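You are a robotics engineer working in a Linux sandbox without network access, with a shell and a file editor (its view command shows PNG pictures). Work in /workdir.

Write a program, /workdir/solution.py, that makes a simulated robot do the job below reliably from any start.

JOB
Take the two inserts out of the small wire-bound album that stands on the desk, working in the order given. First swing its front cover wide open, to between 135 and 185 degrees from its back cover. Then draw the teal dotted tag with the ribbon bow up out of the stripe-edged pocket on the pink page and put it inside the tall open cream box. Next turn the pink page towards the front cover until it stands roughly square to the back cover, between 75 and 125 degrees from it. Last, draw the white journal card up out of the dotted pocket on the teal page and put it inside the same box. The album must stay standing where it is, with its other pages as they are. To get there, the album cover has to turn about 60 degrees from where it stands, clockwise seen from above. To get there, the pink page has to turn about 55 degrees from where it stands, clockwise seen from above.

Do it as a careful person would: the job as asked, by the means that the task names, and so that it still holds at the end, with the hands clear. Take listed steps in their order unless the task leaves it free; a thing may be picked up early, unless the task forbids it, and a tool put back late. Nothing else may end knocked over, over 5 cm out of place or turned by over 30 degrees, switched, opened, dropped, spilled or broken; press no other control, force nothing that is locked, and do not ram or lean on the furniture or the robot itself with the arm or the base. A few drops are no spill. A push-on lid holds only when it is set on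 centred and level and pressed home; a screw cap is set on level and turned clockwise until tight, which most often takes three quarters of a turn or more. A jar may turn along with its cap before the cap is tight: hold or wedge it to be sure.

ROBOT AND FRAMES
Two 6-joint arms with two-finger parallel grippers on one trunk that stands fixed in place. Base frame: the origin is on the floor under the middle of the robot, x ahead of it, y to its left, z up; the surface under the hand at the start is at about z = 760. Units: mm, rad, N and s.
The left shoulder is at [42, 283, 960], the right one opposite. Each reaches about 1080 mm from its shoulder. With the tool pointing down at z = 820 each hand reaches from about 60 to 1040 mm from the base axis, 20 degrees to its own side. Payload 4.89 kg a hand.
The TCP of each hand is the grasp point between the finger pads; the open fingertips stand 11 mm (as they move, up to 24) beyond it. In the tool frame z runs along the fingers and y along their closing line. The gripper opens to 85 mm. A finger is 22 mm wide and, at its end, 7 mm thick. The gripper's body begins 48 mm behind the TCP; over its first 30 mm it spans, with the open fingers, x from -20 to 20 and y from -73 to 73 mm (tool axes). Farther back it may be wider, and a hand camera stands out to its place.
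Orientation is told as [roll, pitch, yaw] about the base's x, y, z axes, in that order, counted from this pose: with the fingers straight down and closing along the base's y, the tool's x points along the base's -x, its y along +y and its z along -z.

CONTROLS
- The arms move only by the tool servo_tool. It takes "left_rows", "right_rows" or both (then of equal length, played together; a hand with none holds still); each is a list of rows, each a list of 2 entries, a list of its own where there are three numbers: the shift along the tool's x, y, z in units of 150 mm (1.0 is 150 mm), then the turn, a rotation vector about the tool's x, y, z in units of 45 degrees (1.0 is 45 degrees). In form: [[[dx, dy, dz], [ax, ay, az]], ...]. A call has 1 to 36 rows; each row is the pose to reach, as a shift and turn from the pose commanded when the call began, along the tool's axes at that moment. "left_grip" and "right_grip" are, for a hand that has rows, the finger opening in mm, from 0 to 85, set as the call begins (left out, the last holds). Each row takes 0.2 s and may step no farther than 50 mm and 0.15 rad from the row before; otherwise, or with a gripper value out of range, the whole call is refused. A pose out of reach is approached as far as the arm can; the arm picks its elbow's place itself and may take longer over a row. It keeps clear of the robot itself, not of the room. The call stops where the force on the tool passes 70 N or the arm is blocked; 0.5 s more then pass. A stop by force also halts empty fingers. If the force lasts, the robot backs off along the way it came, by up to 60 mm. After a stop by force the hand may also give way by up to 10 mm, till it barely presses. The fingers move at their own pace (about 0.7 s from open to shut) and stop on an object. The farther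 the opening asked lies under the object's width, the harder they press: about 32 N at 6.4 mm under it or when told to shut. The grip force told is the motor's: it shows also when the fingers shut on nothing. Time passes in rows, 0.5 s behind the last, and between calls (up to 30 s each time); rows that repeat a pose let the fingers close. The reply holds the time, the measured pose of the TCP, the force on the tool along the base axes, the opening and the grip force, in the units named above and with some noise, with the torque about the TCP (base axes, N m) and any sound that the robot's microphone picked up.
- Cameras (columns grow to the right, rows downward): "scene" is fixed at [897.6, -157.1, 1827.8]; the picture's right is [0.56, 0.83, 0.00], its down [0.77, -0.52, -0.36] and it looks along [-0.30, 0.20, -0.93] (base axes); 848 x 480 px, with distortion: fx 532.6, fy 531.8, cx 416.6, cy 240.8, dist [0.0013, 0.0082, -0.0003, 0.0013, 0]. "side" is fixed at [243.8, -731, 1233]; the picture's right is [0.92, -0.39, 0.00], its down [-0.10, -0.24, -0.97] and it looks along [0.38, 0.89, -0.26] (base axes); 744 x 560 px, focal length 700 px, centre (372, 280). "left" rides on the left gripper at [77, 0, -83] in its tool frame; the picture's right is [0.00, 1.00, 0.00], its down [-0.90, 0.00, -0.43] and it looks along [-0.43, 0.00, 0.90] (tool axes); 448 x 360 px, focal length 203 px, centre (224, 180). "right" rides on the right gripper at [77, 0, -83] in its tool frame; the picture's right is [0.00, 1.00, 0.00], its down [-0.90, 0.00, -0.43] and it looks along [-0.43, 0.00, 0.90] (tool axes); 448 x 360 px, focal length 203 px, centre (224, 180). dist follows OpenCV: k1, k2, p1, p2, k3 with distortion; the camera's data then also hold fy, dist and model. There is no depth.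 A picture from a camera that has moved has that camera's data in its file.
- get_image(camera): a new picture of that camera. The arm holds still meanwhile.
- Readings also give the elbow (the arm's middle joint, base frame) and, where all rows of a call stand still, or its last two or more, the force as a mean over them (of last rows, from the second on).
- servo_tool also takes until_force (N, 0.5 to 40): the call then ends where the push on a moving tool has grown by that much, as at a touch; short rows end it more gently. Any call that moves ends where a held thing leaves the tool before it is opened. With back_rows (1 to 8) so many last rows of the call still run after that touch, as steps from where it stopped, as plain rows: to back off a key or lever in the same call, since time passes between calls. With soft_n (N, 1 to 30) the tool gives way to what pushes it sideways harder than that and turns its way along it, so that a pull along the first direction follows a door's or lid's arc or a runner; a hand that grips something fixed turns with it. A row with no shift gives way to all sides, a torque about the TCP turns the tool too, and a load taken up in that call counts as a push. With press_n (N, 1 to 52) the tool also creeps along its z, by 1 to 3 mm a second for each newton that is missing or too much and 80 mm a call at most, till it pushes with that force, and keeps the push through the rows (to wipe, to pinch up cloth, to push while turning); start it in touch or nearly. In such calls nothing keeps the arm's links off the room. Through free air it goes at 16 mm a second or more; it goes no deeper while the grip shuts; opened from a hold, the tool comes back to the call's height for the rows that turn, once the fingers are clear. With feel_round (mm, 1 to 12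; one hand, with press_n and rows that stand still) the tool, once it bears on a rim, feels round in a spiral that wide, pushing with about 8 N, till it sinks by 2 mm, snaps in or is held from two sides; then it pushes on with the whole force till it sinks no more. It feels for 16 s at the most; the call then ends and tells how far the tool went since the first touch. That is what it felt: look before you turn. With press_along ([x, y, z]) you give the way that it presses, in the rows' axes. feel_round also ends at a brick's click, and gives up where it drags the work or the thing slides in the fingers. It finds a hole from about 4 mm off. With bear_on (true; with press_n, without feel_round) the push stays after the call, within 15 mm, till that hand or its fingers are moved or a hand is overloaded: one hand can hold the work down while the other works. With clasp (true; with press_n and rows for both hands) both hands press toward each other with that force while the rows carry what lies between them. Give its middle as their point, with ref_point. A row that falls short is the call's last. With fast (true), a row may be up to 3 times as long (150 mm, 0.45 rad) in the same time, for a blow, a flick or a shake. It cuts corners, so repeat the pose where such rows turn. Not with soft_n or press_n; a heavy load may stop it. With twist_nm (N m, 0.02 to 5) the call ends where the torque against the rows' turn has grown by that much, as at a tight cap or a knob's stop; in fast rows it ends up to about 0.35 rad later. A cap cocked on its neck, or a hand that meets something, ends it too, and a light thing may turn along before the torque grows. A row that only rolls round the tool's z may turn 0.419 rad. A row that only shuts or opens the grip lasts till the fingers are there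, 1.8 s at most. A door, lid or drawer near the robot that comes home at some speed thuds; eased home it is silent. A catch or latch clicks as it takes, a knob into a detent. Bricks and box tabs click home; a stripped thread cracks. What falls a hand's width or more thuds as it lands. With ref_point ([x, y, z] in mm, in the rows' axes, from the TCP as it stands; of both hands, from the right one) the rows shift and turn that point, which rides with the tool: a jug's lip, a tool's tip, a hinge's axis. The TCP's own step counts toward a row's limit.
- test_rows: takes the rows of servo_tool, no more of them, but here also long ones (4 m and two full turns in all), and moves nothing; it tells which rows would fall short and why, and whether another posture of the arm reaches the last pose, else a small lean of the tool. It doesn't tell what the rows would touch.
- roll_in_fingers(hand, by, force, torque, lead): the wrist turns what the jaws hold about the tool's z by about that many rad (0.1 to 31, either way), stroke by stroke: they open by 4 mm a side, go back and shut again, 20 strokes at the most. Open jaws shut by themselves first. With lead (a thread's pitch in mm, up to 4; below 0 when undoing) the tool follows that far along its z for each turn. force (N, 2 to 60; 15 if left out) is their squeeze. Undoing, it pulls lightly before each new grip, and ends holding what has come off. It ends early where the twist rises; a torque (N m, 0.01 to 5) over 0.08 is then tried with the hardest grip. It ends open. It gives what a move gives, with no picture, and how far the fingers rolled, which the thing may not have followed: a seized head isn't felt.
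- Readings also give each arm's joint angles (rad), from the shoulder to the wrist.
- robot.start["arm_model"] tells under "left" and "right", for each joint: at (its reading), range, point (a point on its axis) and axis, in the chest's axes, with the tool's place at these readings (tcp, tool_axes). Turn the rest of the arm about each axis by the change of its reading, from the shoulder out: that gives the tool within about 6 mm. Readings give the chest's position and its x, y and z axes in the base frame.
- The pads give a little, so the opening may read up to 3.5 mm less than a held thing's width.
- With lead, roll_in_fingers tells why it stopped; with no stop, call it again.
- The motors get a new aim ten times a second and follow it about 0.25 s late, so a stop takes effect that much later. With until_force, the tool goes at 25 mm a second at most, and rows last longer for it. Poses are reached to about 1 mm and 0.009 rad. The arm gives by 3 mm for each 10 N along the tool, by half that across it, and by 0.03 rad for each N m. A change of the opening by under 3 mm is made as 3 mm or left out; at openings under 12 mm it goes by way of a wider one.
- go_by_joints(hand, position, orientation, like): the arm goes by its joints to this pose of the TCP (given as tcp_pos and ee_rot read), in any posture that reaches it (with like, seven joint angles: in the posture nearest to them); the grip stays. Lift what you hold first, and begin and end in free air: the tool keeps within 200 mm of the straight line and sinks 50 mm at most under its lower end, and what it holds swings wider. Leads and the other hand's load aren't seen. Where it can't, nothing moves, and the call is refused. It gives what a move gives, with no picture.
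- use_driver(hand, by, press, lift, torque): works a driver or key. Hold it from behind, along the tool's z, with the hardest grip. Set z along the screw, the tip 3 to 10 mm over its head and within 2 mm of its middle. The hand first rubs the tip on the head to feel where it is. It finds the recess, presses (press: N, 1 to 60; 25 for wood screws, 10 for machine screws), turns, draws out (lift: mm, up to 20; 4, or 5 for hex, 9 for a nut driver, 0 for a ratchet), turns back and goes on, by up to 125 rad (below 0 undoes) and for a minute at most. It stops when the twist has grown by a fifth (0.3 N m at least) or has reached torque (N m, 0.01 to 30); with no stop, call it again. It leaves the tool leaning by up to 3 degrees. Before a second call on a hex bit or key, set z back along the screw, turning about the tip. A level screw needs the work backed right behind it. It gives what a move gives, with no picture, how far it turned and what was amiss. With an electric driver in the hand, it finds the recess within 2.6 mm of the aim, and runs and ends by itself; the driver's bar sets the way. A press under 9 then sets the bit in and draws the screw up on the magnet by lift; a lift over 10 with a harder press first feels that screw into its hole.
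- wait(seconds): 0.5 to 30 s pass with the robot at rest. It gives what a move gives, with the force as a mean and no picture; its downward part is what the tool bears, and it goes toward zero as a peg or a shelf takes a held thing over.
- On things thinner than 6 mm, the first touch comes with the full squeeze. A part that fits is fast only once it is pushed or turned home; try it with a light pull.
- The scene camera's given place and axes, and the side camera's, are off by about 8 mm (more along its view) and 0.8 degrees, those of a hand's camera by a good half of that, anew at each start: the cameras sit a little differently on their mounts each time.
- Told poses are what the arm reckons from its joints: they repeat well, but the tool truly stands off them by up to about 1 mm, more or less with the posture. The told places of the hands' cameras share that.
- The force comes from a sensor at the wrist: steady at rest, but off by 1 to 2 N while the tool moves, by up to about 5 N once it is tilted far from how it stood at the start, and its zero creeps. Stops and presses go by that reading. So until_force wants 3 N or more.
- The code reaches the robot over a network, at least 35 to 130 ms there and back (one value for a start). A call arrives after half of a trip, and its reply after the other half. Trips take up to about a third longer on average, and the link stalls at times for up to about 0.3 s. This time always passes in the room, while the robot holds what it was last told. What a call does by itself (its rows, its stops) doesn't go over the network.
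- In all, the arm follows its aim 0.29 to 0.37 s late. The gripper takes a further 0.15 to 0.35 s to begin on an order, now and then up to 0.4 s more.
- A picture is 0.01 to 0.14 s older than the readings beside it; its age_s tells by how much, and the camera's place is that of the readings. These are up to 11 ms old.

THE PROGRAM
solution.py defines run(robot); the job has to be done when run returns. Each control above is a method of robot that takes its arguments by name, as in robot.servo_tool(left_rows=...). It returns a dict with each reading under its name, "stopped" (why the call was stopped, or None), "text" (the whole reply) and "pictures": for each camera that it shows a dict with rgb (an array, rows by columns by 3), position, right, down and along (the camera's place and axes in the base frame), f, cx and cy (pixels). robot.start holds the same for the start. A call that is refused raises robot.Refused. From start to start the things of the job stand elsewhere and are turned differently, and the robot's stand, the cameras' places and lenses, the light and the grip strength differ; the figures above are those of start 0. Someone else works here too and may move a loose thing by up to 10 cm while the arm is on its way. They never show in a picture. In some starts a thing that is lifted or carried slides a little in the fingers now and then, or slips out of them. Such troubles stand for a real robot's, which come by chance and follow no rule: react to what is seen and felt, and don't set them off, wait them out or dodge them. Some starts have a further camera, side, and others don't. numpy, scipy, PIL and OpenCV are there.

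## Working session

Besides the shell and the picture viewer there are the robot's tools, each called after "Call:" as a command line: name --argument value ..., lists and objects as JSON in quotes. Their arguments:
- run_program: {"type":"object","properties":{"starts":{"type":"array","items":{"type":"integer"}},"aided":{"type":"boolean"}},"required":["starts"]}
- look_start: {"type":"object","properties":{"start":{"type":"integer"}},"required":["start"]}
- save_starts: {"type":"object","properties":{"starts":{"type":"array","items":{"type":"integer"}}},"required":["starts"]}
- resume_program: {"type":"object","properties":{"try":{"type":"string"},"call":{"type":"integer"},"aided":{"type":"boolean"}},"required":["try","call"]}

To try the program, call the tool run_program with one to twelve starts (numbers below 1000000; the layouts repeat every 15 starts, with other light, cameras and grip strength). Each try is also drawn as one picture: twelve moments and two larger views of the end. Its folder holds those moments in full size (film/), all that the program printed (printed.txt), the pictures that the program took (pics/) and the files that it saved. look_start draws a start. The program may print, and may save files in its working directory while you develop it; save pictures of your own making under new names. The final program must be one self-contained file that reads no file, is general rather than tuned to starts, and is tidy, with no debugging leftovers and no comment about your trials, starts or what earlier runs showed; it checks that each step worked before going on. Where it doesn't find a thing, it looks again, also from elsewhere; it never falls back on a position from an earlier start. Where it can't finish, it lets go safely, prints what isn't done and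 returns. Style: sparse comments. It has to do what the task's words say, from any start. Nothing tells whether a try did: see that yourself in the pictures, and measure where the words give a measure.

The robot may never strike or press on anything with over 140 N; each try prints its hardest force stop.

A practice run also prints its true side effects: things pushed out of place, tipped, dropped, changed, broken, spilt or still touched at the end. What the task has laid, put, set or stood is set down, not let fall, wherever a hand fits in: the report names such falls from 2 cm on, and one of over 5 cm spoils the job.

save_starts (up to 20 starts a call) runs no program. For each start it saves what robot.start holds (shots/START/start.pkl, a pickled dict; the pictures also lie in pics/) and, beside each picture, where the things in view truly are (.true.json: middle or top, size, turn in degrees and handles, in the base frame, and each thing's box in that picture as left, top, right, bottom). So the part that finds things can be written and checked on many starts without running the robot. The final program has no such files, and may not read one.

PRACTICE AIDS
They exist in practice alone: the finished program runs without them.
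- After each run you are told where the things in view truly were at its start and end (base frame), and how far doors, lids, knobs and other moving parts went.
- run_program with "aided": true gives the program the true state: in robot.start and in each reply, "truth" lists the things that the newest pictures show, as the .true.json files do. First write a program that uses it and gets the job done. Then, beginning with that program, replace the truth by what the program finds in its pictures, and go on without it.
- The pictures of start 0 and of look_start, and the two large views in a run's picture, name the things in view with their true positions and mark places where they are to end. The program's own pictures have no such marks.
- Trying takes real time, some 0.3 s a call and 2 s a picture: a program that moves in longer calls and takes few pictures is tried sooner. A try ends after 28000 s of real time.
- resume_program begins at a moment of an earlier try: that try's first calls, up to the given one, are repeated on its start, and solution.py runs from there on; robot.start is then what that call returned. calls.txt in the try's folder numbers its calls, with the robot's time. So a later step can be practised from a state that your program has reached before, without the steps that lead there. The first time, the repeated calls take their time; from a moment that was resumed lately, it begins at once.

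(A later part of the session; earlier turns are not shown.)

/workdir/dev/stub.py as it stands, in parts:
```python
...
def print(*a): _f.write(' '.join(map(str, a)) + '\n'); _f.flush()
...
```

Call:
run_program --starts '[212,213,214,215,216,217,218,219,220,221,222,223]' --aided false

```text
start 212: the program ran to its end; ended at 292 s after 150 calls; force stops 0; side effects: none; picture: runs/071_start212/film.png
truly, at the start (base frame, mm): album cover middle [826.0, 135.0, 822.0], turned to 100.0 degrees (shut 0.0, open 194.0); dotted tag middle [890.0, 80.0, 840.0], turned -125.0 degrees; photo box middle [518.0, -291.0, 848.0], turned 124.0 degrees; pink page middle [875.0, 55.0, 820.0], turned to 45.0 degrees (shut 0.0, open 186.0); journal card middle [937.0, 1.0, 848.0], turned -86.0 degrees
truly, at the end (base frame, mm): album cover middle [863.0, 209.0, 822.0], turned to 148.8 degrees (shut 0.0, open 194.0); dotted tag middle [483.0, -268.0, 766.0], turned 42.0 degrees; photo box middle [518.0, -291.0, 848.0], turned 124.0 degrees; pink page middle [835.0, 129.0, 820.0], turned to 99.9 degrees (shut 0.0, open 186.0); journal card middle [491.0, -251.0, 767.0], turned -146.0 degrees; scrapbook layout middle [1055.0, -85.0, 913.0], turned -90.0 degrees; teal page middle [936.0, 31.0, 823.0], turned to 7.0 degrees (shut 0.0, open 182.0); gold dotted page middle [946.0, 34.0, 826.0], turned to 2.3 degrees (shut 0.0, open 178.0); scrapbook album middle [944.0, 38.0, 822.0], turned -90.0 degrees; lid middle [996.0, -340.0, 856.0], turned -112.0 degrees; glue stick middle [1160.0, -60.0, 1231.0], turned -90.0 degrees; glue stick cap middle [1160.0, -60.0, 1271.0], turned -90.0 degrees; pencil middle [1150.0, 80.0, 1194.0], turned -84.0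 degrees; white paint bottle middle [996.0, -340.0, 810.0], turned -112.0 degrees; buttons drawer middle [1221.0, -152.0, 1109.0], slid to 0.0 (shut 0.0, open 240.0); lid middle [1012.0, -386.0, 856.0], turned -80.0 degrees
truly, parts that move: album cover turns from 0 (shut) to 194 (open) degrees: 100 at the start, 100 to 149 on the way, 148.8 at the end; pink page turns from 0 (shut) to 186 (open) degrees: 45 at the start, 44.7 to 99.9 on the way, 99.9 at the end; teal page turns from 0 (shut) to 182 (open) degrees: 6.8 at the start, 6.3 to 7.1 on the way, 7 at the end; gold dotted page turns from 0 (shut) to 178 (open) degrees: 3.2 at the start, 2.3 to 3.2 on the way, 2.3 at the end; clips drawer slides from 0 (shut) to 240 (open) mm: -0 at the start, -0 to -0 on the way, -0 at the end; gold drawer slides from 0 (shut) to 240 (open) mm: 0 at the start, 0 to 0 on the way, 0 at the end; twine drawer slides from 0 (shut) to 240 (open) mm: 0 at the start, 0 to 0 on the way, 0 at the end; brads drawer slides from 0 (shut) to 240 (open) mm: -0 at the start, -0 to -0 on the way, -0 at the end

start 213: the program ran to its end; ended at 265 s after 143 calls; force stops 0; side effects: none; picture: runs/071_start213/film.png
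truly, at the start (base frame, mm): album cover middle [776.0, 135.0, 822.0], turned to 100.0 degrees (shut 0.0, open 194.0); dotted tag middle [840.0, 81.0, 840.0], turned -125.0 degrees; photo box middle [626.0, -67.0, 848.0], turned 155.0 degrees; pink page middle [825.0, 56.0, 820.0], turned to 45.0 degrees (shut 0.0, open 186.0); journal card middle [887.0, 1.0, 848.0], turned -86.0 degrees
truly, at the end (base frame, mm): album cover middle [814.0, 211.0, 822.0], turned to 150.4 degrees (shut 0.0, open 194.0); dotted tag middle [598.0, -38.0, 765.0], turned -125.0 degrees; photo box middle [626.0, -67.0, 848.0], turned 155.0 degrees; pink page middle [785.0, 131.0, 820.0], turned to 101.5 degrees (shut 0.0, open 186.0); journal card middle [589.0, -43.0, 767.0], turned -116.0 degrees; scrapbook layout middle [1005.0, -85.0, 913.0], turned -90.0 degrees; teal page middle [887.0, 31.0, 823.0], turned to 6.1 degrees (shut 0.0, open 182.0); gold dotted page middle [897.0, 34.0, 826.0], turned to 2.1 degrees (shut 0.0, open 178.0); scrapbook album middle [894.0, 38.0, 822.0], turned -89.0 degrees; lid middle [946.0, -340.0, 856.0], turned -112.0 degrees; glue stick middle [1110.0, -60.0, 1231.0], turned -90.0 degrees; pencil middle [1100.0, 80.0, 1194.0], turned -84.0 degrees; white paint bottle middle [946.0, -340.0, 810.0], turned -112.0 degrees; buttons drawer middle [1171.0, -152.0, 1109.0], slid to 0.0 (shut 0.0, open 240.0); lid middle [962.0, -386.0, 856.0], turned -80.0 degrees; brads drawer middle [1171.0, -152.0, 1009.0], slid to -0.0 (shut 0.0, open 240.0)
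truly, parts that move: album cover turns from 0 (shut) to 194 (open) degrees: 100 at the start, 100 to 150.5 on the way, 150.4 at the end; pink page turns from 0 (shut) to 186 (open) degrees: 45 at the start, 43.9 to 101.5 on the way, 101.5 at the end; lamp shade turns from 0 (shut) to 360 (open) degrees: 0 at the start, 0 to 0 on the way, 0 at the end; teal page turns from 0 (shut) to 182 (open) degrees: 6.8 at the start, 6.1 to 6.8 on the way, 6.1 at the end; gold dotted page turns from 0 (shut) to 178 (open) degrees: 3.2 at the start, 2.1 to 3.2 on the way, 2.1 at the end; gold drawer slides from 0 (shut) to 240 (open) mm: 0 at the start, 0 to 0 on the way, 0 at the end; buttons drawer slides from 0 (shut) to 240 (open) mm: 0 at the start, 0 to 0 on the way, 0 at the end; clips drawer slides from 0 (shut) to 240 (open) mm: -0 at the start, -0 to -0 on the way, -0 at the end

start 214: the program ran to its end; ended at 278 s after 143 calls; force stops 0; side effects: none; picture: runs/071_start214/film.png
truly, at the start (base frame, mm): album cover middle [826.0, 85.0, 822.0], turned to 100.0 degrees (shut 0.0, open 194.0); dotted tag middle [890.0, 31.0, 840.0], turned -125.0 degrees; photo box middle [582.0, -358.0, 848.0], turned 38.0 degrees; pink page middle [875.0, 6.0, 820.0], turned to 45.0 degrees (shut 0.0, open 186.0); journal card middle [937.0, -49.0, 848.0], turned -86.0 degrees
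truly, at the end (base frame, mm): album cover middle [863.0, 159.0, 822.0], turned to 148.6 degrees (shut 0.0, open 194.0); dotted tag middle [601.0, -320.0, 766.0], turned -43.0 degrees; photo box middle [582.0, -358.0, 848.0], turned 38.0 degrees; pink page middle [836.0, 81.0, 820.0], turned to 100.8 degrees (shut 0.0, open 186.0); journal card middle [619.0, -330.0, 766.0], turned -51.0 degrees; scrapbook layout middle [1055.0, -135.0, 913.0], turned -90.0 degrees; teal page middle [935.0, -19.0, 823.0], turned to 7.5 degrees (shut 0.0, open 182.0); gold dotted page middle [946.0, -16.0, 826.0], turned to 2.7 degrees (shut 0.0, open 178.0); scrapbook album middle [944.0, -12.0, 822.0], turned -90.0 degrees; glue stick middle [1160.0, -110.0, 1231.0], turned -90.0 degrees; lid middle [996.0, -390.0, 856.0], turned -112.0 degrees; pencil middle [1150.0, 30.0, 1194.0], turned -84.0 degrees; glue stick cap middle [1160.0, -110.0, 1271.0], turned -90.0 degrees; buttons drawer middle [1221.0, -202.0, 1109.0], slid to 0.0 (shut 0.0, open 240.0); white paint bottle middle [996.0, -390.0, 810.0], turned -112.0 degrees; lid middle [1012.0, -436.0, 856.0], turned -80.0 degrees
truly, parts that move: album cover turns from 0 (shut) to 194 (open) degrees: 100 at the start, 100 to 149 on the way, 148.6 at the end; pink page turns from 0 (shut) to 186 (open) degrees: 45 at the start, 45 to 100.8 on the way, 100.8 at the end; teal page turns from 0 (shut) to 182 (open) degrees: 6.8 at the start, 6.6 to 7.6 on the way, 7.5 at the end; gold dotted page turns from 0 (shut) to 178 (open) degrees: 3.2 at the start, 2.7 to 3.2 on the way, 2.7 at the end; clips drawer slides from 0 (shut) to 240 (open) mm: -0 at the start, -0 to -0 on the way, -0 at the end; gold drawer slides from 0 (shut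) to 240 (open) mm: 0 at the start, 0 to 0 on the way, 0 at the end; twine drawer slides from 0 (shut) to 240 (open) mm: 0 at the start, 0 to 0 on the way, 0 at the end; brads drawer slides from 0 (shut) to 240 (open) mm: -0 at the start, -0 to -0 on the way, -0 at the end

start 215: the program ran to its end; ended at 277 s after 143 calls; force stops 0; side effects: none; picture: runs/071_start215/film.png
truly, at the start (base frame, mm): album cover middle [826.0, 135.0, 822.0], turned to 100.0 degrees (shut 0.0, open 194.0); dotted tag middle [890.0, 80.0, 840.0], turned -125.0 degrees; photo box middle [521.0, -288.0, 848.0], turned 85.0 degrees; pink page middle [875.0, 55.0, 820.0], turned to 45.0 degrees (shut 0.0, open 186.0); journal card middle [937.0, 1.0, 848.0], turned -86.0 degrees; lamp shade middle [950.0, 434.0, 1289.0], turned to 0.0 degrees (shut 0.0, open 360.0); metal table lamp middle [950.0, 434.0, 1081.0], turned -90.0 degrees
truly, at the end (base frame, mm): album cover middle [862.0, 209.0, 822.0], turned to 148.4 degrees (shut 0.0, open 194.0); dotted tag middle [518.0, -249.0, 766.0], turned 2.0 degrees; photo box middle [521.0, -288.0, 848.0], turned 85.0 degrees; pink page middle [836.0, 131.0, 820.0], turned to 101.0 degrees (shut 0.0, open 186.0); journal card middle [539.0, -244.0, 766.0], turned -5.0 degrees; scrapbook layout middle [1055.0, -85.0, 913.0], turned -90.0 degrees; teal page middle [936.0, 31.0, 823.0], turned to 7.1 degrees (shut 0.0, open 182.0); gold dotted page middle [947.0, 34.0, 826.0], turned to 2.4 degrees (shut 0.0, open 178.0); scrapbook album middle [944.0, 38.0, 822.0], turned -90.0 degrees; glue stick middle [1160.0, -60.0, 1231.0], turned -90.0 degrees; lid middle [996.0, -340.0, 856.0], turned -112.0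 degrees; glue stick cap middle [1160.0, -60.0, 1271.0], turned -90.0 degrees; pencil middle [1150.0, 80.0, 1194.0], turned -84.0 degrees; white paint bottle middle [996.0, -340.0, 810.0], turned -112.0 degrees; buttons drawer middle [1221.0, -152.0, 1109.0], slid to 0.0 (shut 0.0, open 240.0); lid middle [1012.0, -386.0, 856.0], turned -80.0 degrees
truly, parts that move: album cover turns from 0 (shut) to 194 (open) degrees: 100 at the start, 100 to 148.5 on the way, 148.4 at the end; pink page turns from 0 (shut) to 186 (open) degrees: 45 at the start, 44.8 to 101 on the way, 101 at the end; lamp shade turns from 0 (shut) to 360 (open) degrees: 0 at the start, 0 to 0 on the way, 0 at the end; teal page turns from 0 (shut) to 182 (open) degrees: 6.8 at the start, 6.3 to 7.4 on the way, 7.1 at the end; gold dotted page turns from 0 (shut) to 178 (open) degrees: 3.2 at the start, 2.4 to 3.2 on the way, 2.4 at the end; clips drawer slides from 0 (shut) to 240 (open) mm: -0 at the start, -0 to -0 on the way, -0 at the end; gold drawer slides from 0 (shut) to 240 (open) mm: 0 at the start, 0 to 0 on the way, 0 at the end; twine drawer slides from 0 (shut) to 240 (open) mm: 0 at the start, 0 to 0 on the way, 0 at the end

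start 216: the program ran to its end; ended at 354 s after 195 calls; force stops 0; side effects: none; picture: runs/071_start216/film.png
truly, at the start (base frame, mm): album cover middle [826.0, 185.0, 822.0], turned to 100.0 degrees (shut 0.0, open 194.0); dotted tag middle [890.0, 131.0, 840.0], turned -125.0 degrees; photo box middle [574.0, -240.0, 848.0], turned -4.0 degrees; pink page middle [875.0, 106.0, 820.0], turned to 45.0 degrees (shut 0.0, open 186.0); journal card middle [937.0, 51.0, 848.0], turned -86.0 degrees
truly, at the end (base frame, mm): album cover middle [866.0, 262.0, 822.0], turned to 151.9 degrees (shut 0.0, open 194.0); dotted tag middle [537.0, -220.0, 765.0], turned -103.0 degrees; photo box middle [574.0, -240.0, 848.0], turned -4.0 degrees; pink page middle [835.0, 181.0, 820.0], turned to 101.4 degrees (shut 0.0, open 186.0); journal card middle [620.0, -242.0, 766.0], turned -94.0 degrees; scrapbook layout middle [1055.0, -35.0, 913.0], turned -90.0 degrees; teal page middle [933.0, 81.0, 823.0], turned to 8.8 degrees (shut 0.0, open 182.0); gold dotted page middle [947.0, 84.0, 826.0], turned to 1.8 degrees (shut 0.0, open 178.0); scrapbook album middle [944.0, 88.0, 822.0], turned -89.0 degrees; white paint bottle middle [996.0, -290.0, 810.0], turned -112.0 degrees; buttons drawer middle [1221.0, -102.0, 1109.0], slid to 0.0 (shut 0.0, open 240.0); brads drawer middle [1221.0, -102.0, 1009.0], slid to -0.0 (shut 0.0, open 240.0); blank chipboard tag middle [788.0, -340.0, 764.0], turned -87.0 degrees; gold drawer middle [1221.0, 61.0, 1109.0], slid to 0.0 (shut 0.0, open 240.0); lid middle [990.0, -382.0, 856.0], turned -59.0 degrees; clips drawer middle [1221.0, 61.0, 1009.0], slid to -0.0 (shut 0.0, open 240.0)
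truly, parts that move: album cover turns from 0 (shut) to 194 (open) degrees: 100 at the start, 100 to 152.1 on the way, 151.9 at the end; pink page turns from 0 (shut) to 186 (open) degrees: 45 at the start, 42.3 to 101.4 on the way, 101.4 at the end; teal page turns from 0 (shut) to 182 (open) degrees: 6.8 at the start, 6.3 to 9.5 on the way, 8.8 at the end; gold dotted page turns from 0 (shut) to 178 (open) degrees: 3.2 at the start, 1.8 to 3.2 on the way, 1.8 at the end; clips drawer slides from 0 (shut) to 240 (open) mm: -0 at the start, -0 to -0 on the way, -0 at the end; gold drawer slides from 0 (shut) to 240 (open) mm: 0 at the start, 0 to 0 on the way, 0 at the end; twine drawer slides from 0 (shut) to 240 (open) mm: 0 at the start, 0 to 0 on the way, 0 at the end; brads drawer slides from 0 (shut) to 240 (open) mm: -0 at the start, -0 to -0 on the way, -0 at the end

start 217: the program ran to its end; ended at 288 s after 143 calls; force stops 0; side effects: none; picture: runs/071_start217/film.png
truly, at the start (base frame, mm): album cover middle [776.0, 135.0, 822.0], turned to 100.0 degrees (shut 0.0, open 194.0); dotted tag middle [840.0, 81.0, 840.0], turned -125.0 degrees; photo box middle [461.0, -75.0, 848.0], turned 89.0 degrees; pink page middle [825.0, 56.0, 820.0], turned to 45.0 degrees (shut 0.0, open 186.0); journal card middle [887.0, 1.0, 848.0], turned -86.0 degrees
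truly, at the end (base frame, mm): album cover middle [813.0, 209.0, 822.0], turned to 148.8 degrees (shut 0.0, open 194.0); dotted tag middle [446.0, -37.0, 766.0], turned 9.0 degrees; photo box middle [461.0, -75.0, 848.0], turned 89.0 degrees; pink page middle [785.0, 130.0, 820.0], turned to 100.5 degrees (shut 0.0, open 186.0); journal card middle [457.0, -122.0, 766.0], turned -1.0 degrees; scrapbook layout middle [1005.0, -85.0, 913.0], turned -90.0 degrees; teal page middle [887.0, 32.0, 823.0], turned to 6.4 degrees (shut 0.0, open 182.0); gold dotted page middle [896.0, 34.0, 826.0], turned to 2.4 degrees (shut 0.0, open 178.0); scrapbook album middle [894.0, 38.0, 822.0], turned -90.0 degrees; lid middle [946.0, -340.0, 856.0], turned -112.0 degrees; glue stick middle [1110.0, -60.0, 1231.0], turned -90.0 degrees; glue stick cap middle [1110.0, -60.0, 1271.0], turned -90.0 degrees; pencil middle [1100.0, 80.0, 1194.0], turned -84.0 degrees; white paint bottle middle [946.0, -340.0, 810.0], turned -112.0 degrees; buttons drawer middle [1171.0, -152.0, 1109.0], slid to 0.0 (shut 0.0, open 240.0); lid middle [962.0, -386.0, 856.0], turned -80.0 degrees
truly, parts that move: album cover turns from 0 (shut) to 194 (open) degrees: 100 at the start, 100 to 149 on the way, 148.8 at the end; pink page turns from 0 (shut) to 186 (open) degrees: 45 at the start, 44.6 to 100.5 on the way, 100.5 at the end; lamp shade turns from 0 (shut) to 360 (open) degrees: 0 at the start, 0 to 0 on the way, 0 at the end; teal page turns from 0 (shut) to 182 (open) degrees: 6.8 at the start, 6.4 to 6.8 on the way, 6.4 at the end; gold dotted page turns from 0 (shut) to 178 (open) degrees: 3.2 at the start, 2.4 to 3.2 on the way, 2.4 at the end; gold drawer slides from 0 (shut) to 240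 (open) mm: 0 at the start, 0 to 0 on the way, 0 at the end; buttons drawer slides from 0 (shut) to 240 (open) mm: 0 at the start, 0 to 0 on the way, 0 at the end; clips drawer slides from 0 (shut) to 240 (open) mm: -0 at the start, -0 to -0 on the way, -0 at the end

start 218: the program ran to its end; ended at 284 s after 145 calls; force stops 0; side effects: none; picture: runs/071_start218/film.png
truly, at the start (base frame, mm): album cover middle [776.0, 185.0, 822.0], turned to 100.0 degrees (shut 0.0, open 194.0); dotted tag middle [840.0, 130.0, 840.0], turned -125.0 degrees; photo box middle [640.0, -17.0, 848.0], turned -49.0 degrees; pink page middle [825.0, 105.0, 820.0], turned to 45.0 degrees (shut 0.0, open 186.0); journal card middle [887.0, 51.0, 848.0], turned -86.0 degrees
truly, at the end (base frame, mm): album cover middle [814.0, 261.0, 822.0], turned to 150.3 degrees (shut 0.0, open 194.0); dotted tag middle [562.0, 87.0, 765.0], turned -148.0 degrees; photo box middle [571.0, 44.0, 848.0], turned -49.0 degrees; pink page middle [785.0, 180.0, 820.0], turned to 100.4 degrees (shut 0.0, open 186.0); journal card middle [602.0, 8.0, 766.0], turned 40.0 degrees; scrapbook layout middle [1005.0, -35.0, 913.0], turned -90.0 degrees; teal page middle [886.0, 81.0, 823.0], turned to 7.0 degrees (shut 0.0, open 182.0); gold dotted page middle [896.0, 84.0, 826.0], turned to 2.4 degrees (shut 0.0, open 178.0); scrapbook album middle [894.0, 88.0, 822.0], turned -89.0 degrees; lid middle [946.0, -290.0, 856.0], turned -112.0 degrees; glue stick middle [1110.0, -10.0, 1231.0], turned -90.0 degrees; glue stick cap middle [1110.0, -10.0, 1271.0], turned -90.0 degrees; pencil middle [1100.0, 130.0, 1194.0], turned -84.0 degrees; white paint bottle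 middle [946.0, -290.0, 810.0], turned -112.0 degrees; buttons drawer middle [1171.0, -102.0, 1109.0], slid to 0.0 (shut 0.0, open 240.0); lid middle [962.0, -336.0, 856.0], turned -80.0 degrees
truly, parts that move: album cover turns from 0 (shut) to 194 (open) degrees: 100 at the start, 100 to 150.4 on the way, 150.3 at the end; pink page turns from 0 (shut) to 186 (open) degrees: 45 at the start, 45 to 100.4 on the way, 100.4 at the end; lamp shade turns from 0 (shut) to 360 (open) degrees: 0 at the start, 0 to 0 on the way, 0 at the end; teal page turns from 0 (shut) to 182 (open) degrees: 6.8 at the start, 6.2 to 7.1 on the way, 7 at the end; gold dotted page turns from 0 (shut) to 178 (open) degrees: 3.2 at the start, 2.4 to 3.2 on the way, 2.4 at the end; buttons drawer slides from 0 (shut) to 240 (open) mm: 0 at the start, 0 to 0 on the way, 0 at the end; gold drawer slides from 0 (shut) to 240 (open) mm: 0 at the start, 0 to 0 on the way, 0 at the end; clips drawer slides from 0 (shut) to 240 (open) mm: -0 at the start, -0 to -0 on the way, -0 at the end

start 219: the program ran to its end; ended at 283 s after 143 calls; force stops 0; side effects: none; picture: runs/071_start219/film.png
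truly, at the start (base frame, mm): album cover middle [776.0, 85.0, 822.0], turned to 100.0 degrees (shut 0.0, open 194.0); dotted tag middle [840.0, 30.0, 840.0], turned -125.0 degrees; photo box middle [534.0, -546.0, 848.0], turned 120.0 degrees; pink page middle [825.0, 5.0, 820.0], turned to 45.0 degrees (shut 0.0, open 186.0); journal card middle [887.0, -49.0, 848.0], turned -86.0 degrees; lamp shade middle [900.0, 384.0, 1289.0], turned to 0.0 degrees (shut 0.0, open 360.0); metal table lamp middle [900.0, 384.0, 1081.0], turned -90.0 degrees
truly, at the end (base frame, mm): album cover middle [813.0, 159.0, 822.0], turned to 149.6 degrees (shut 0.0, open 194.0); dotted tag middle [531.0, -504.0, 765.0], turned -160.0 degrees; photo box middle [534.0, -546.0, 848.0], turned 120.0 degrees; pink page middle [785.0, 79.0, 820.0], turned to 100.5 degrees (shut 0.0, open 186.0); journal card middle [556.0, -585.0, 766.0], turned -150.0 degrees; scrapbook layout middle [1005.0, -135.0, 913.0], turned -90.0 degrees; teal page middle [886.0, -19.0, 823.0], turned to 6.6 degrees (shut 0.0, open 182.0); gold dotted page middle [896.0, -17.0, 826.0], turned to 2.3 degrees (shut 0.0, open 178.0); scrapbook album middle [894.0, -12.0, 822.0], turned -89.0 degrees; glue stick middle [1110.0, -110.0, 1231.0], turned -90.0 degrees; lid middle [946.0, -390.0, 856.0], turned -112.0 degrees; pencil middle [1100.0, 30.0, 1194.0], turned -84.0 degrees; glue stick cap middle [1110.0, -110.0, 1271.0], turned -90.0 degrees; white paint bottle middle [946.0, -390.0, 810.0], turned -112.0 degrees; lamp shade middle [900.0, 384.0, 1289.0], turned to 0.0 degrees (shut 0.0, open 360.0); buttons drawer middle [1171.0, -202.0, 1109.0], slid to 0.0 (shut 0.0, open 240.0)
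truly, parts that move: album cover turns from 0 (shut) to 194 (open) degrees: 100 at the start, 100 to 150.1 on the way, 149.6 at the end; pink page turns from 0 (shut) to 186 (open) degrees: 45 at the start, 44.9 to 100.5 on the way, 100.5 at the end; lamp shade turns from 0 (shut) to 360 (open) degrees: 0 at the start, 0 to 0 on the way, 0 at the end; teal page turns from 0 (shut) to 182 (open) degrees: 6.8 at the start, 6.2 to 6.8 on the way, 6.6 at the end; gold dotted page turns from 0 (shut) to 178 (open) degrees: 3.2 at the start, 2.3 to 3.2 on the way, 2.3 at the end; gold drawer slides from 0 (shut) to 240 (open) mm: 0 at the start, 0 to 0 on the way, 0 at the end; clips drawer slides from 0 (shut) to 240 (open) mm: -0 at the start, -0 to -0 on the way, -0 at the end; twine drawer slides from 0 (shut) to 240 (open) mm: 0 at the start, 0 to 0 on the way, 0 at the end

start 220: the program ran to its end; ended at 315 s after 162 calls; force stops 0; side effects: none; picture: runs/071_start220/film.png
truly, at the start (base frame, mm): album cover middle [876.0, 135.0, 822.0], turned to 100.0 degrees (shut 0.0, open 194.0); dotted tag middle [940.0, 81.0, 840.0], turned -125.0 degrees; photo box middle [557.0, -216.0, 848.0], turned 68.0 degrees; pink page middle [925.0, 56.0, 820.0], turned to 45.0 degrees (shut 0.0, open 186.0); journal card middle [987.0, 1.0, 848.0], turned -86.0 degrees
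truly, at the end (base frame, mm): album cover middle [913.0, 209.0, 822.0], turned to 149.9 degrees (shut 0.0, open 194.0); dotted tag middle [557.0, -174.0, 766.0], turned -12.0 degrees; photo box middle [557.0, -216.0, 848.0], turned 68.0 degrees; pink page middle [885.0, 130.0, 820.0], turned to 101.5 degrees (shut 0.0, open 186.0); journal card middle [576.0, -173.0, 766.0], turned -22.0 degrees; scrapbook layout middle [1105.0, -85.0, 913.0], turned -90.0 degrees; teal page middle [985.0, 31.0, 823.0], turned to 8.3 degrees (shut 0.0, open 182.0); gold dotted page middle [996.0, 34.0, 826.0], turned to 2.9 degrees (shut 0.0, open 178.0); scrapbook album middle [995.0, 38.0, 822.0], turned -89.0 degrees; lid middle [1046.0, -340.0, 856.0], turned -112.0 degrees; glue stick middle [1210.0, -60.0, 1231.0], turned -90.0 degrees; white paint bottle middle [1046.0, -340.0, 810.0], turned -112.0 degrees; blank chipboard tag middle [838.0, -390.0, 764.0], turned -87.0 degrees; glue stick cap middle [1210.0, -60.0, 1271.0], turned -90.0 degrees; lid middle [1062.0, -386.0, 856.0], turned -80.0 degrees; pencil middle [1200.0, 80.0, 1194.0], turned -84.0 degrees
truly, parts that move: album cover turns from 0 (shut) to 194 (open) degrees: 100 at the start, 100 to 149.9 on the way, 149.9 at the end; pink page turns from 0 (shut) to 186 (open) degrees: 45 at the start, 45 to 101.5 on the way, 101.5 at the end; teal page turns from 0 (shut) to 182 (open) degrees: 6.8 at the start, 6.3 to 15.1 on the way, 8.3 at the end; gold dotted page turns from 0 (shut) to 178 (open) degrees: 3.2 at the start, 2.5 to 3.2 on the way, 2.9 at the end; clips drawer slides from 0 (shut) to 240 (open) mm: -0 at the start, -0 to -0 on the way, -0 at the end; gold drawer slides from 0 (shut) to 240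 (open) mm: 0 at the start, 0 to 0 on the way, 0 at the end; twine drawer slides from 0 (shut) to 240 (open) mm: 0 at the start, 0 to 0 on the way, 0 at the end; brads drawer slides from 0 (shut) to 240 (open) mm: -0 at the start, -0 to -0 on the way, -0 at the end

start 221: the program ran to its end; ended at 300 s after 152 calls; force stops 0; side effects: none; picture: runs/071_start221/film.png
truly, at the start (base frame, mm): album cover middle [826.0, 135.0, 822.0], turned to 100.0 degrees (shut 0.0, open 194.0); dotted tag middle [890.0, 80.0, 840.0], turned -125.0 degrees; photo box middle [566.0, -188.0, 848.0], turned 115.0 degrees; pink page middle [875.0, 55.0, 820.0], turned to 45.0 degrees (shut 0.0, open 186.0); journal card middle [937.0, 1.0, 848.0], turned -86.0 degrees
truly, at the end (base frame, mm): album cover middle [864.0, 210.0, 822.0], turned to 149.5 degrees (shut 0.0, open 194.0); dotted tag middle [537.0, -159.0, 766.0], turned 33.0 degrees; photo box middle [566.0, -188.0, 848.0], turned 115.0 degrees; pink page middle [835.0, 130.0, 820.0], turned to 100.2 degrees (shut 0.0, open 186.0); journal card middle [581.0, -233.0, 766.0], turned 27.0 degrees; scrapbook layout middle [1055.0, -85.0, 913.0], turned -90.0 degrees; teal page middle [936.0, 31.0, 823.0], turned to 6.9 degrees (shut 0.0, open 182.0); gold dotted page middle [946.0, 34.0, 826.0], turned to 2.5 degrees (shut 0.0, open 178.0); scrapbook album middle [944.0, 38.0, 822.0], turned -90.0 degrees; lid middle [996.0, -340.0, 856.0], turned -112.0 degrees; pencil middle [1150.0, 80.0, 1194.0], turned -84.0 degrees; white paint bottle middle [996.0, -340.0, 810.0], turned -112.0 degrees; buttons drawer middle [1221.0, -152.0, 1109.0], slid to 0.0 (shut 0.0, open 240.0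); lid middle [1012.0, -386.0, 856.0], turned -80.0 degrees; brads drawer middle [1221.0, -152.0, 1009.0], slid to -0.0 (shut 0.0, open 240.0); gold drawer middle [1221.0, 10.0, 1109.0], slid to 0.0 (shut 0.0, open 240.0)
truly, parts that move: album cover turns from 0 (shut) to 194 (open) degrees: 100 at the start, 100 to 149.7 on the way, 149.5 at the end; pink page turns from 0 (shut) to 186 (open) degrees: 45 at the start, 45 to 100.2 on the way, 100.2 at the end; teal page turns from 0 (shut) to 182 (open) degrees: 6.8 at the start, 6.7 to 7 on the way, 6.9 at the end; gold dotted page turns from 0 (shut) to 178 (open) degrees: 3.2 at the start, 2.5 to 3.2 on the way, 2.5 at the end; clips drawer slides from 0 (shut) to 240 (open) mm: -0 at the start, -0 to -0 on the way, -0 at the end; gold drawer slides from 0 (shut) to 240 (open) mm: 0 at the start, 0 to 0 on the way, 0 at the end; twine drawer slides from 0 (shut) to 240 (open) mm: 0 at the start, 0 to 0 on the way, 0 at the end; brads drawer slides from 0 (shut) to 240 (open) mm: -0 at the start, -0 to -0 on the way, -0 at the end

start 222: the program ran to its end; ended at 281 s after 145 calls; force stops 0; side effects: none; picture: runs/071_start222/film.png
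truly, at the start (base frame, mm): album cover middle [826.0, 135.0, 822.0], turned to 100.0 degrees (shut 0.0, open 194.0); dotted tag middle [890.0, 81.0, 840.0], turned -125.0 degrees; photo box middle [520.0, -195.0, 848.0], turned 138.0 degrees; pink page middle [875.0, 56.0, 820.0], turned to 45.0 degrees (shut 0.0, open 186.0); journal card middle [937.0, 1.0, 848.0], turned -86.0 degrees; lamp shade middle [950.0, 434.0, 1289.0], turned to 0.0 degrees (shut 0.0, open 360.0)
truly, at the end (base frame, mm): album cover middle [865.0, 212.0, 822.0], turned to 151.3 degrees (shut 0.0, open 194.0); dotted tag middle [504.0, -158.0, 765.0], turned -144.0 degrees; photo box middle [520.0, -195.0, 848.0], turned 138.0 degrees; pink page middle [835.0, 131.0, 820.0], turned to 101.4 degrees (shut 0.0, open 186.0); journal card middle [559.0, -222.0, 766.0], turned -132.0 degrees; scrapbook layout middle [1055.0, -85.0, 913.0], turned -90.0 degrees; teal page middle [936.0, 31.0, 823.0], turned to 6.7 degrees (shut 0.0, open 182.0); gold dotted page middle [946.0, 34.0, 826.0], turned to 2.6 degrees (shut 0.0, open 178.0); scrapbook album middle [944.0, 38.0, 822.0], turned -89.0 degrees; lid middle [996.0, -340.0, 856.0], turned -112.0 degrees; pencil middle [1150.0, 80.0, 1194.0], turned -84.0 degrees; white paint bottle middle [996.0, -340.0, 810.0], turned -112.0 degrees; buttons drawer middle [1221.0, -152.0, 1109.0], slid to 0.0 (shut 0.0, open 240.0); lid middle [1012.0, -386.0, 856.0], turned -80.0 degrees; brads drawer middle [1221.0, -152.0, 1009.0], slid to -0.0 (shut 0.0, open 240.0); marker cap middle [1199.0, 35.0, 1199.0], turned 0.0 degrees
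truly, parts that move: album cover turns from 0 (shut) to 194 (open) degrees: 100 at the start, 100 to 151.4 on the way, 151.3 at the end; pink page turns from 0 (shut) to 186 (open) degrees: 45 at the start, 44.9 to 101.4 on the way, 101.4 at the end; lamp shade turns from 0 (shut) to 360 (open) degrees: 0 at the start, 0 to 0 on the way, 0 at the end; teal page turns from 0 (shut) to 182 (open) degrees: 6.8 at the start, 6.3 to 6.9 on the way, 6.7 at the end; gold dotted page turns from 0 (shut) to 178 (open) degrees: 3.2 at the start, 2.6 to 3.2 on the way, 2.6 at the end; clips drawer slides from 0 (shut) to 240 (open) mm: -0 at the start, -0 to -0 on the way, -0 at the end; gold drawer slides from 0 (shut) to 240 (open) mm: 0 at the start, 0 to 0 on the way, 0 at the end; twine drawer slides from 0 (shut) to 240 (open) mm: 0 at the start, 0 to 0 on the way, 0 at the end

start 223: the program ran to its end; ended at 315 s after 167 calls; force stops 0; side effects: none; picture: runs/071_start223/film.png
truly, at the start (base frame, mm): album cover middle [876.0, 135.0, 822.0], turned to 100.0 degrees (shut 0.0, open 194.0); dotted tag middle [940.0, 81.0, 840.0], turned -125.0 degrees; photo box middle [563.0, -116.0, 848.0], turned 82.0 degrees; pink page middle [925.0, 56.0, 820.0], turned to 45.0 degrees (shut 0.0, open 186.0); journal card middle [987.0, 1.0, 848.0], turned -86.0 degrees
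truly, at the end (base frame, mm): album cover middle [914.0, 210.0, 822.0], turned to 150.7 degrees (shut 0.0, open 194.0); dotted tag middle [561.0, -76.0, 766.0], turned 0.0 degrees; photo box middle [563.0, -116.0, 848.0], turned 82.0 degrees; pink page middle [885.0, 130.0, 820.0], turned to 101.4 degrees (shut 0.0, open 186.0); journal card middle [554.0, -163.0, 766.0], turned -8.0 degrees; teal page middle [984.0, 31.0, 823.0], turned to 8.4 degrees (shut 0.0, open 182.0); scrapbook layout middle [1105.0, -85.0, 913.0], turned -90.0 degrees; gold dotted page middle [997.0, 34.0, 826.0], turned to 2.4 degrees (shut 0.0, open 178.0); scrapbook album middle [995.0, 38.0, 822.0], turned -89.0 degrees; lid middle [1046.0, -340.0, 856.0], turned -112.0 degrees; glue stick middle [1210.0, -60.0, 1231.0], turned -90.0 degrees; blank chipboard tag middle [838.0, -390.0, 764.0], turned -87.0 degrees; white paint bottle middle [1046.0, -340.0, 810.0], turned -112.0 degrees; lid middle [1062.0, -386.0, 856.0], turned -80.0 degrees; glue stick cap middle [1210.0, -60.0, 1271.0], turned -90.0 degrees; pencil middle [1200.0, 80.0, 1194.0], turned -84.0 degrees
truly, parts that move: album cover turns from 0 (shut) to 194 (open) degrees: 100 at the start, 100 to 150.7 on the way, 150.7 at the end; pink page turns from 0 (shut) to 186 (open) degrees: 45 at the start, 44.9 to 101.4 on the way, 101.4 at the end; teal page turns from 0 (shut) to 182 (open) degrees: 6.8 at the start, 6.3 to 15.7 on the way, 8.4 at the end; gold dotted page turns from 0 (shut) to 178 (open) degrees: 3.2 at the start, 1.9 to 3.2 on the way, 2.4 at the end; clips drawer slides from 0 (shut) to 240 (open) mm: -0 at the start, -0 to -0 on the way, -0 at the end; gold drawer slides from 0 (shut) to 240 (open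) mm: 0 at the start, 0 to 0 on the way, 0 at the end; twine drawer slides from 0 (shut) to 240 (open) mm: 0 at the start, 0 to 0 on the way, 0 at the end; brads drawer slides from 0 (shut) to 240 (open) mm: -0 at the start, -0 to -0 on the way, -0 at the end
```

```bash
cd /workdir && for d in runs/071_start*; do echo "$d: printed=[$(cat $d/printed.txt | tr '\n' ' ')]"; done
python3 - <<'E'
import numpy as np
rows={212:((518,-291,124),(483,-268,766),(491,-251,767)),213:((626,-67,155),(598,-38,765),(589,-43,767)),
214:((582,-358,38),(601,-320,766),(619,-330,766)),215:((521,-288,85),(518,-249,766),(539,-244,766)),
216:((574,-240,-4),(537,-220,765),(620,-242,766)),217:((461,-75,89),(446,-37,766),(457,-122,766)),
218:((571,44,-49),(562,87,765),(602,8,766)),219:((534,-546,120),(531,-504,765),(556,-585,766)),
220:((557,-216,68),(557,-174,766),(576,-173,766)),221:((566,-188,115),(537,-159,766),(581,-233,766)),
222:((520,-195,138),(504,-158,765),(559,-222,766)),223:((563,-116,82),(561,-76,766),(554,-163,766))}
for s,(b,t,c) in rows.items():
    a=np.radians(b[2]);A=np.array([[np.cos(a),np.sin(a)],[-np.sin(a),np.cos(a)]])
    o=[A@(np.array(q[:2])-b[:2]) for q in (t,c)]
    print(s,np.round(o[0]),np.round(o[1]),all((abs(v)<[102,67]).all() for v in o))
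E
cmp solution.py dev/cand_066.py && echo unchanged
```

```text
runs/071_start212: printed=[]
runs/071_start213: printed=[]
runs/071_start214: printed=[]
runs/071_start215: printed=[]
runs/071_start216: printed=[]
runs/071_start217: printed=[]
runs/071_start218: printed=[]
runs/071_start219: printed=[]
runs/071_start220: printed=[]
runs/071_start221: printed=[]
runs/071_start222: printed=[]
runs/071_start223: printed=[]
212 [39. 16.] [48.  0.] True
213 [ 38. -14.] [44. -6.] True
214 [38. 18.] [46. -1.] True
215 [39.  6.] [ 45. -14.] True
216 [-38.  17.] [46.  1.] True
217 [38. 16.] [-47.   3.] True
218 [-38.  21.] [48. -0.] True
219 [ 38. -18.] [-45.   0.] True
220 [39. 16.] [47. -2.] True
221 [39. 14.] [-47.   5.] True
222 [ 37. -17.] [-47.  -6.] True
223 [39.  8.] [-48.   2.] True
unchanged
```

View /workdir/runs/071_start216/film.png

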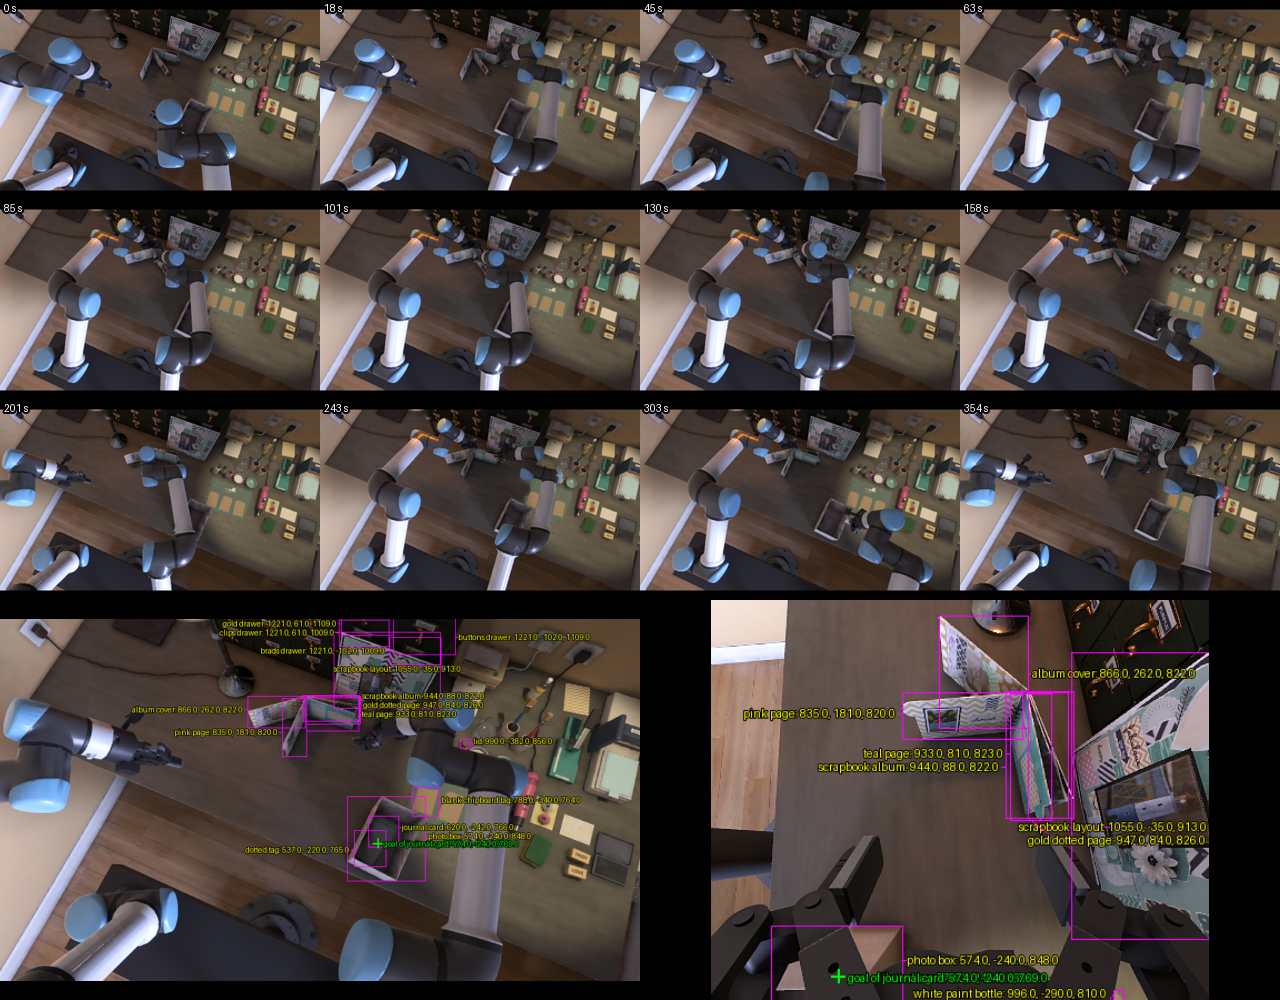

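View /workdir/runs/071_start218/film.png

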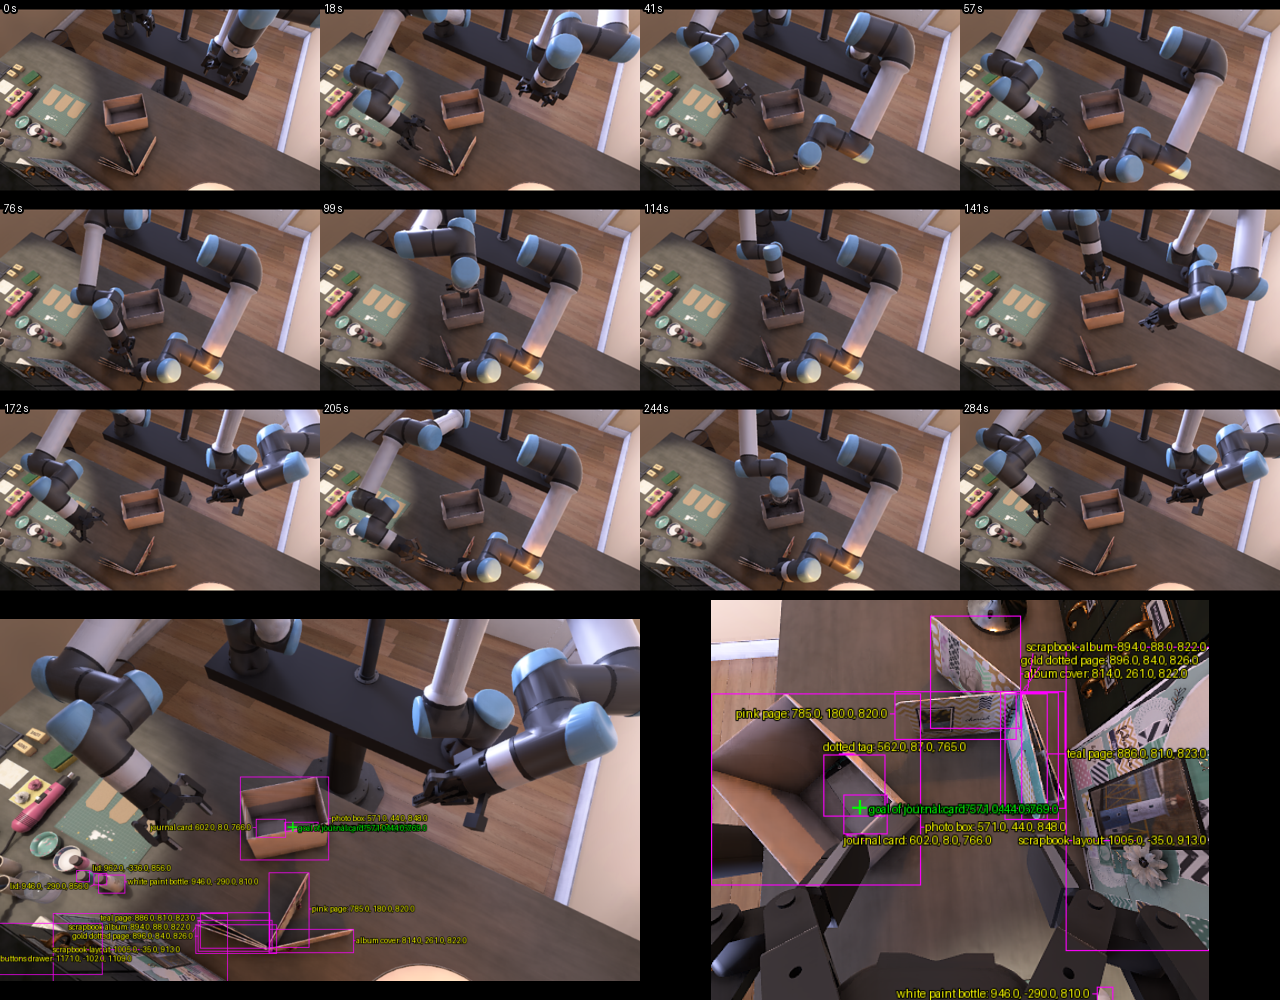

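```bash
cd /workdir && ls runs/071_start216; sed -n 30,105p runs/071_start216/calls.txt | cut -c1-190; for d in runs/066_start* runs/071_start*; do echo -n "$(basename $d):$(wc -l < $d/calls.txt) "; done
```

```text
calls.txt
film
film.png
pics
printed.txt
solution.py
30 48.6 s get_image
31 49.9 s servo_tool
32 50.0 s get_image
33 51.5 s servo_tool
34 56.6 s servo_tool
35 58.1 s servo_tool
36 60.5 s servo_tool
37 62.8 s servo_tool
38 65.3 s servo_tool
39 65.4 s get_image
40 66.7 s servo_tool
41 66.8 s get_image
42 68.2 s servo_tool
43 68.2 s get_image
44 70.4 s servo_tool
45 71.5 s servo_tool
46 73.4 s servo_tool
47 75.7 s servo_tool
48 76.9 s wait
49 79.2 s servo_tool
50 80.3 s wait
51 81.6 s servo_tool
52 83.0 s servo_tool
53 85.1 s servo_tool
54 86.0 s servo_tool
55 87.2 s wait
56 89.5 s servo_tool
57 90.7 s wait
58 91.6 s servo_tool
59 92.7 s wait
60 93.7 s servo_tool
61 94.8 s wait
62 95.7 s servo_tool
63 97.1 s servo_tool
64 98.0 s servo_tool
65 100.2 s servo_tool
66 101.1 s servo_tool
67 102.2 s wait
68 104.7 s servo_tool
69 105.9 s wait
70 107.2 s servo_tool
71 108.1 s servo_tool
72 110.2 s servo_tool
73 111.2 s servo_tool
74 112.3 s wait
75 114.6 s servo_tool
76 115.8 s wait
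77 117.2 s servo_tool
78 118.2 s servo_tool
79 120.4 s servo_tool
80 121.3 s servo_tool
81 122.4 s wait
82 124.5 s servo_tool
83 125.7 s wait
84 130.5 s servo_tool
85 132.2 s servo_tool
86 133.7 s servo_tool
87 137.6 s servo_tool
88 137.7 s get_image
89 139.6 s servo_tool
90 142.7 s servo_tool
91 142.8 s get_image
92 148.9 s servo_tool
93 150.1 s wait
94 154.6 s servo_tool
95 155.8 s wait
96 156.7 s servo_tool
97 157.8 s wait
98 159.9 s servo_tool
99 162.2 s servo_tool
100 162.3 s get_image
101 163.8 s servo_tool
102 165.7 s servo_tool
103 167.2 s servo_tool
104 175.3 s servo_tool
105 179.6 s servo_tool
066_start200:143 066_start201:150 066_start202:147 066_start203:149 066_start204:143 066_start205:169 066_start206:145 066_start207:147 066_start208:162 066_start209:162 066_start210:145 066_start211:147 071_start212:150 071_start213:143 071_start214:143 071_start215:143 071_start216:195 071_start217:143 071_start218:145 071_start219:143 071_start220:162 071_start221:152 071_start222:145 071_start223:167 
```

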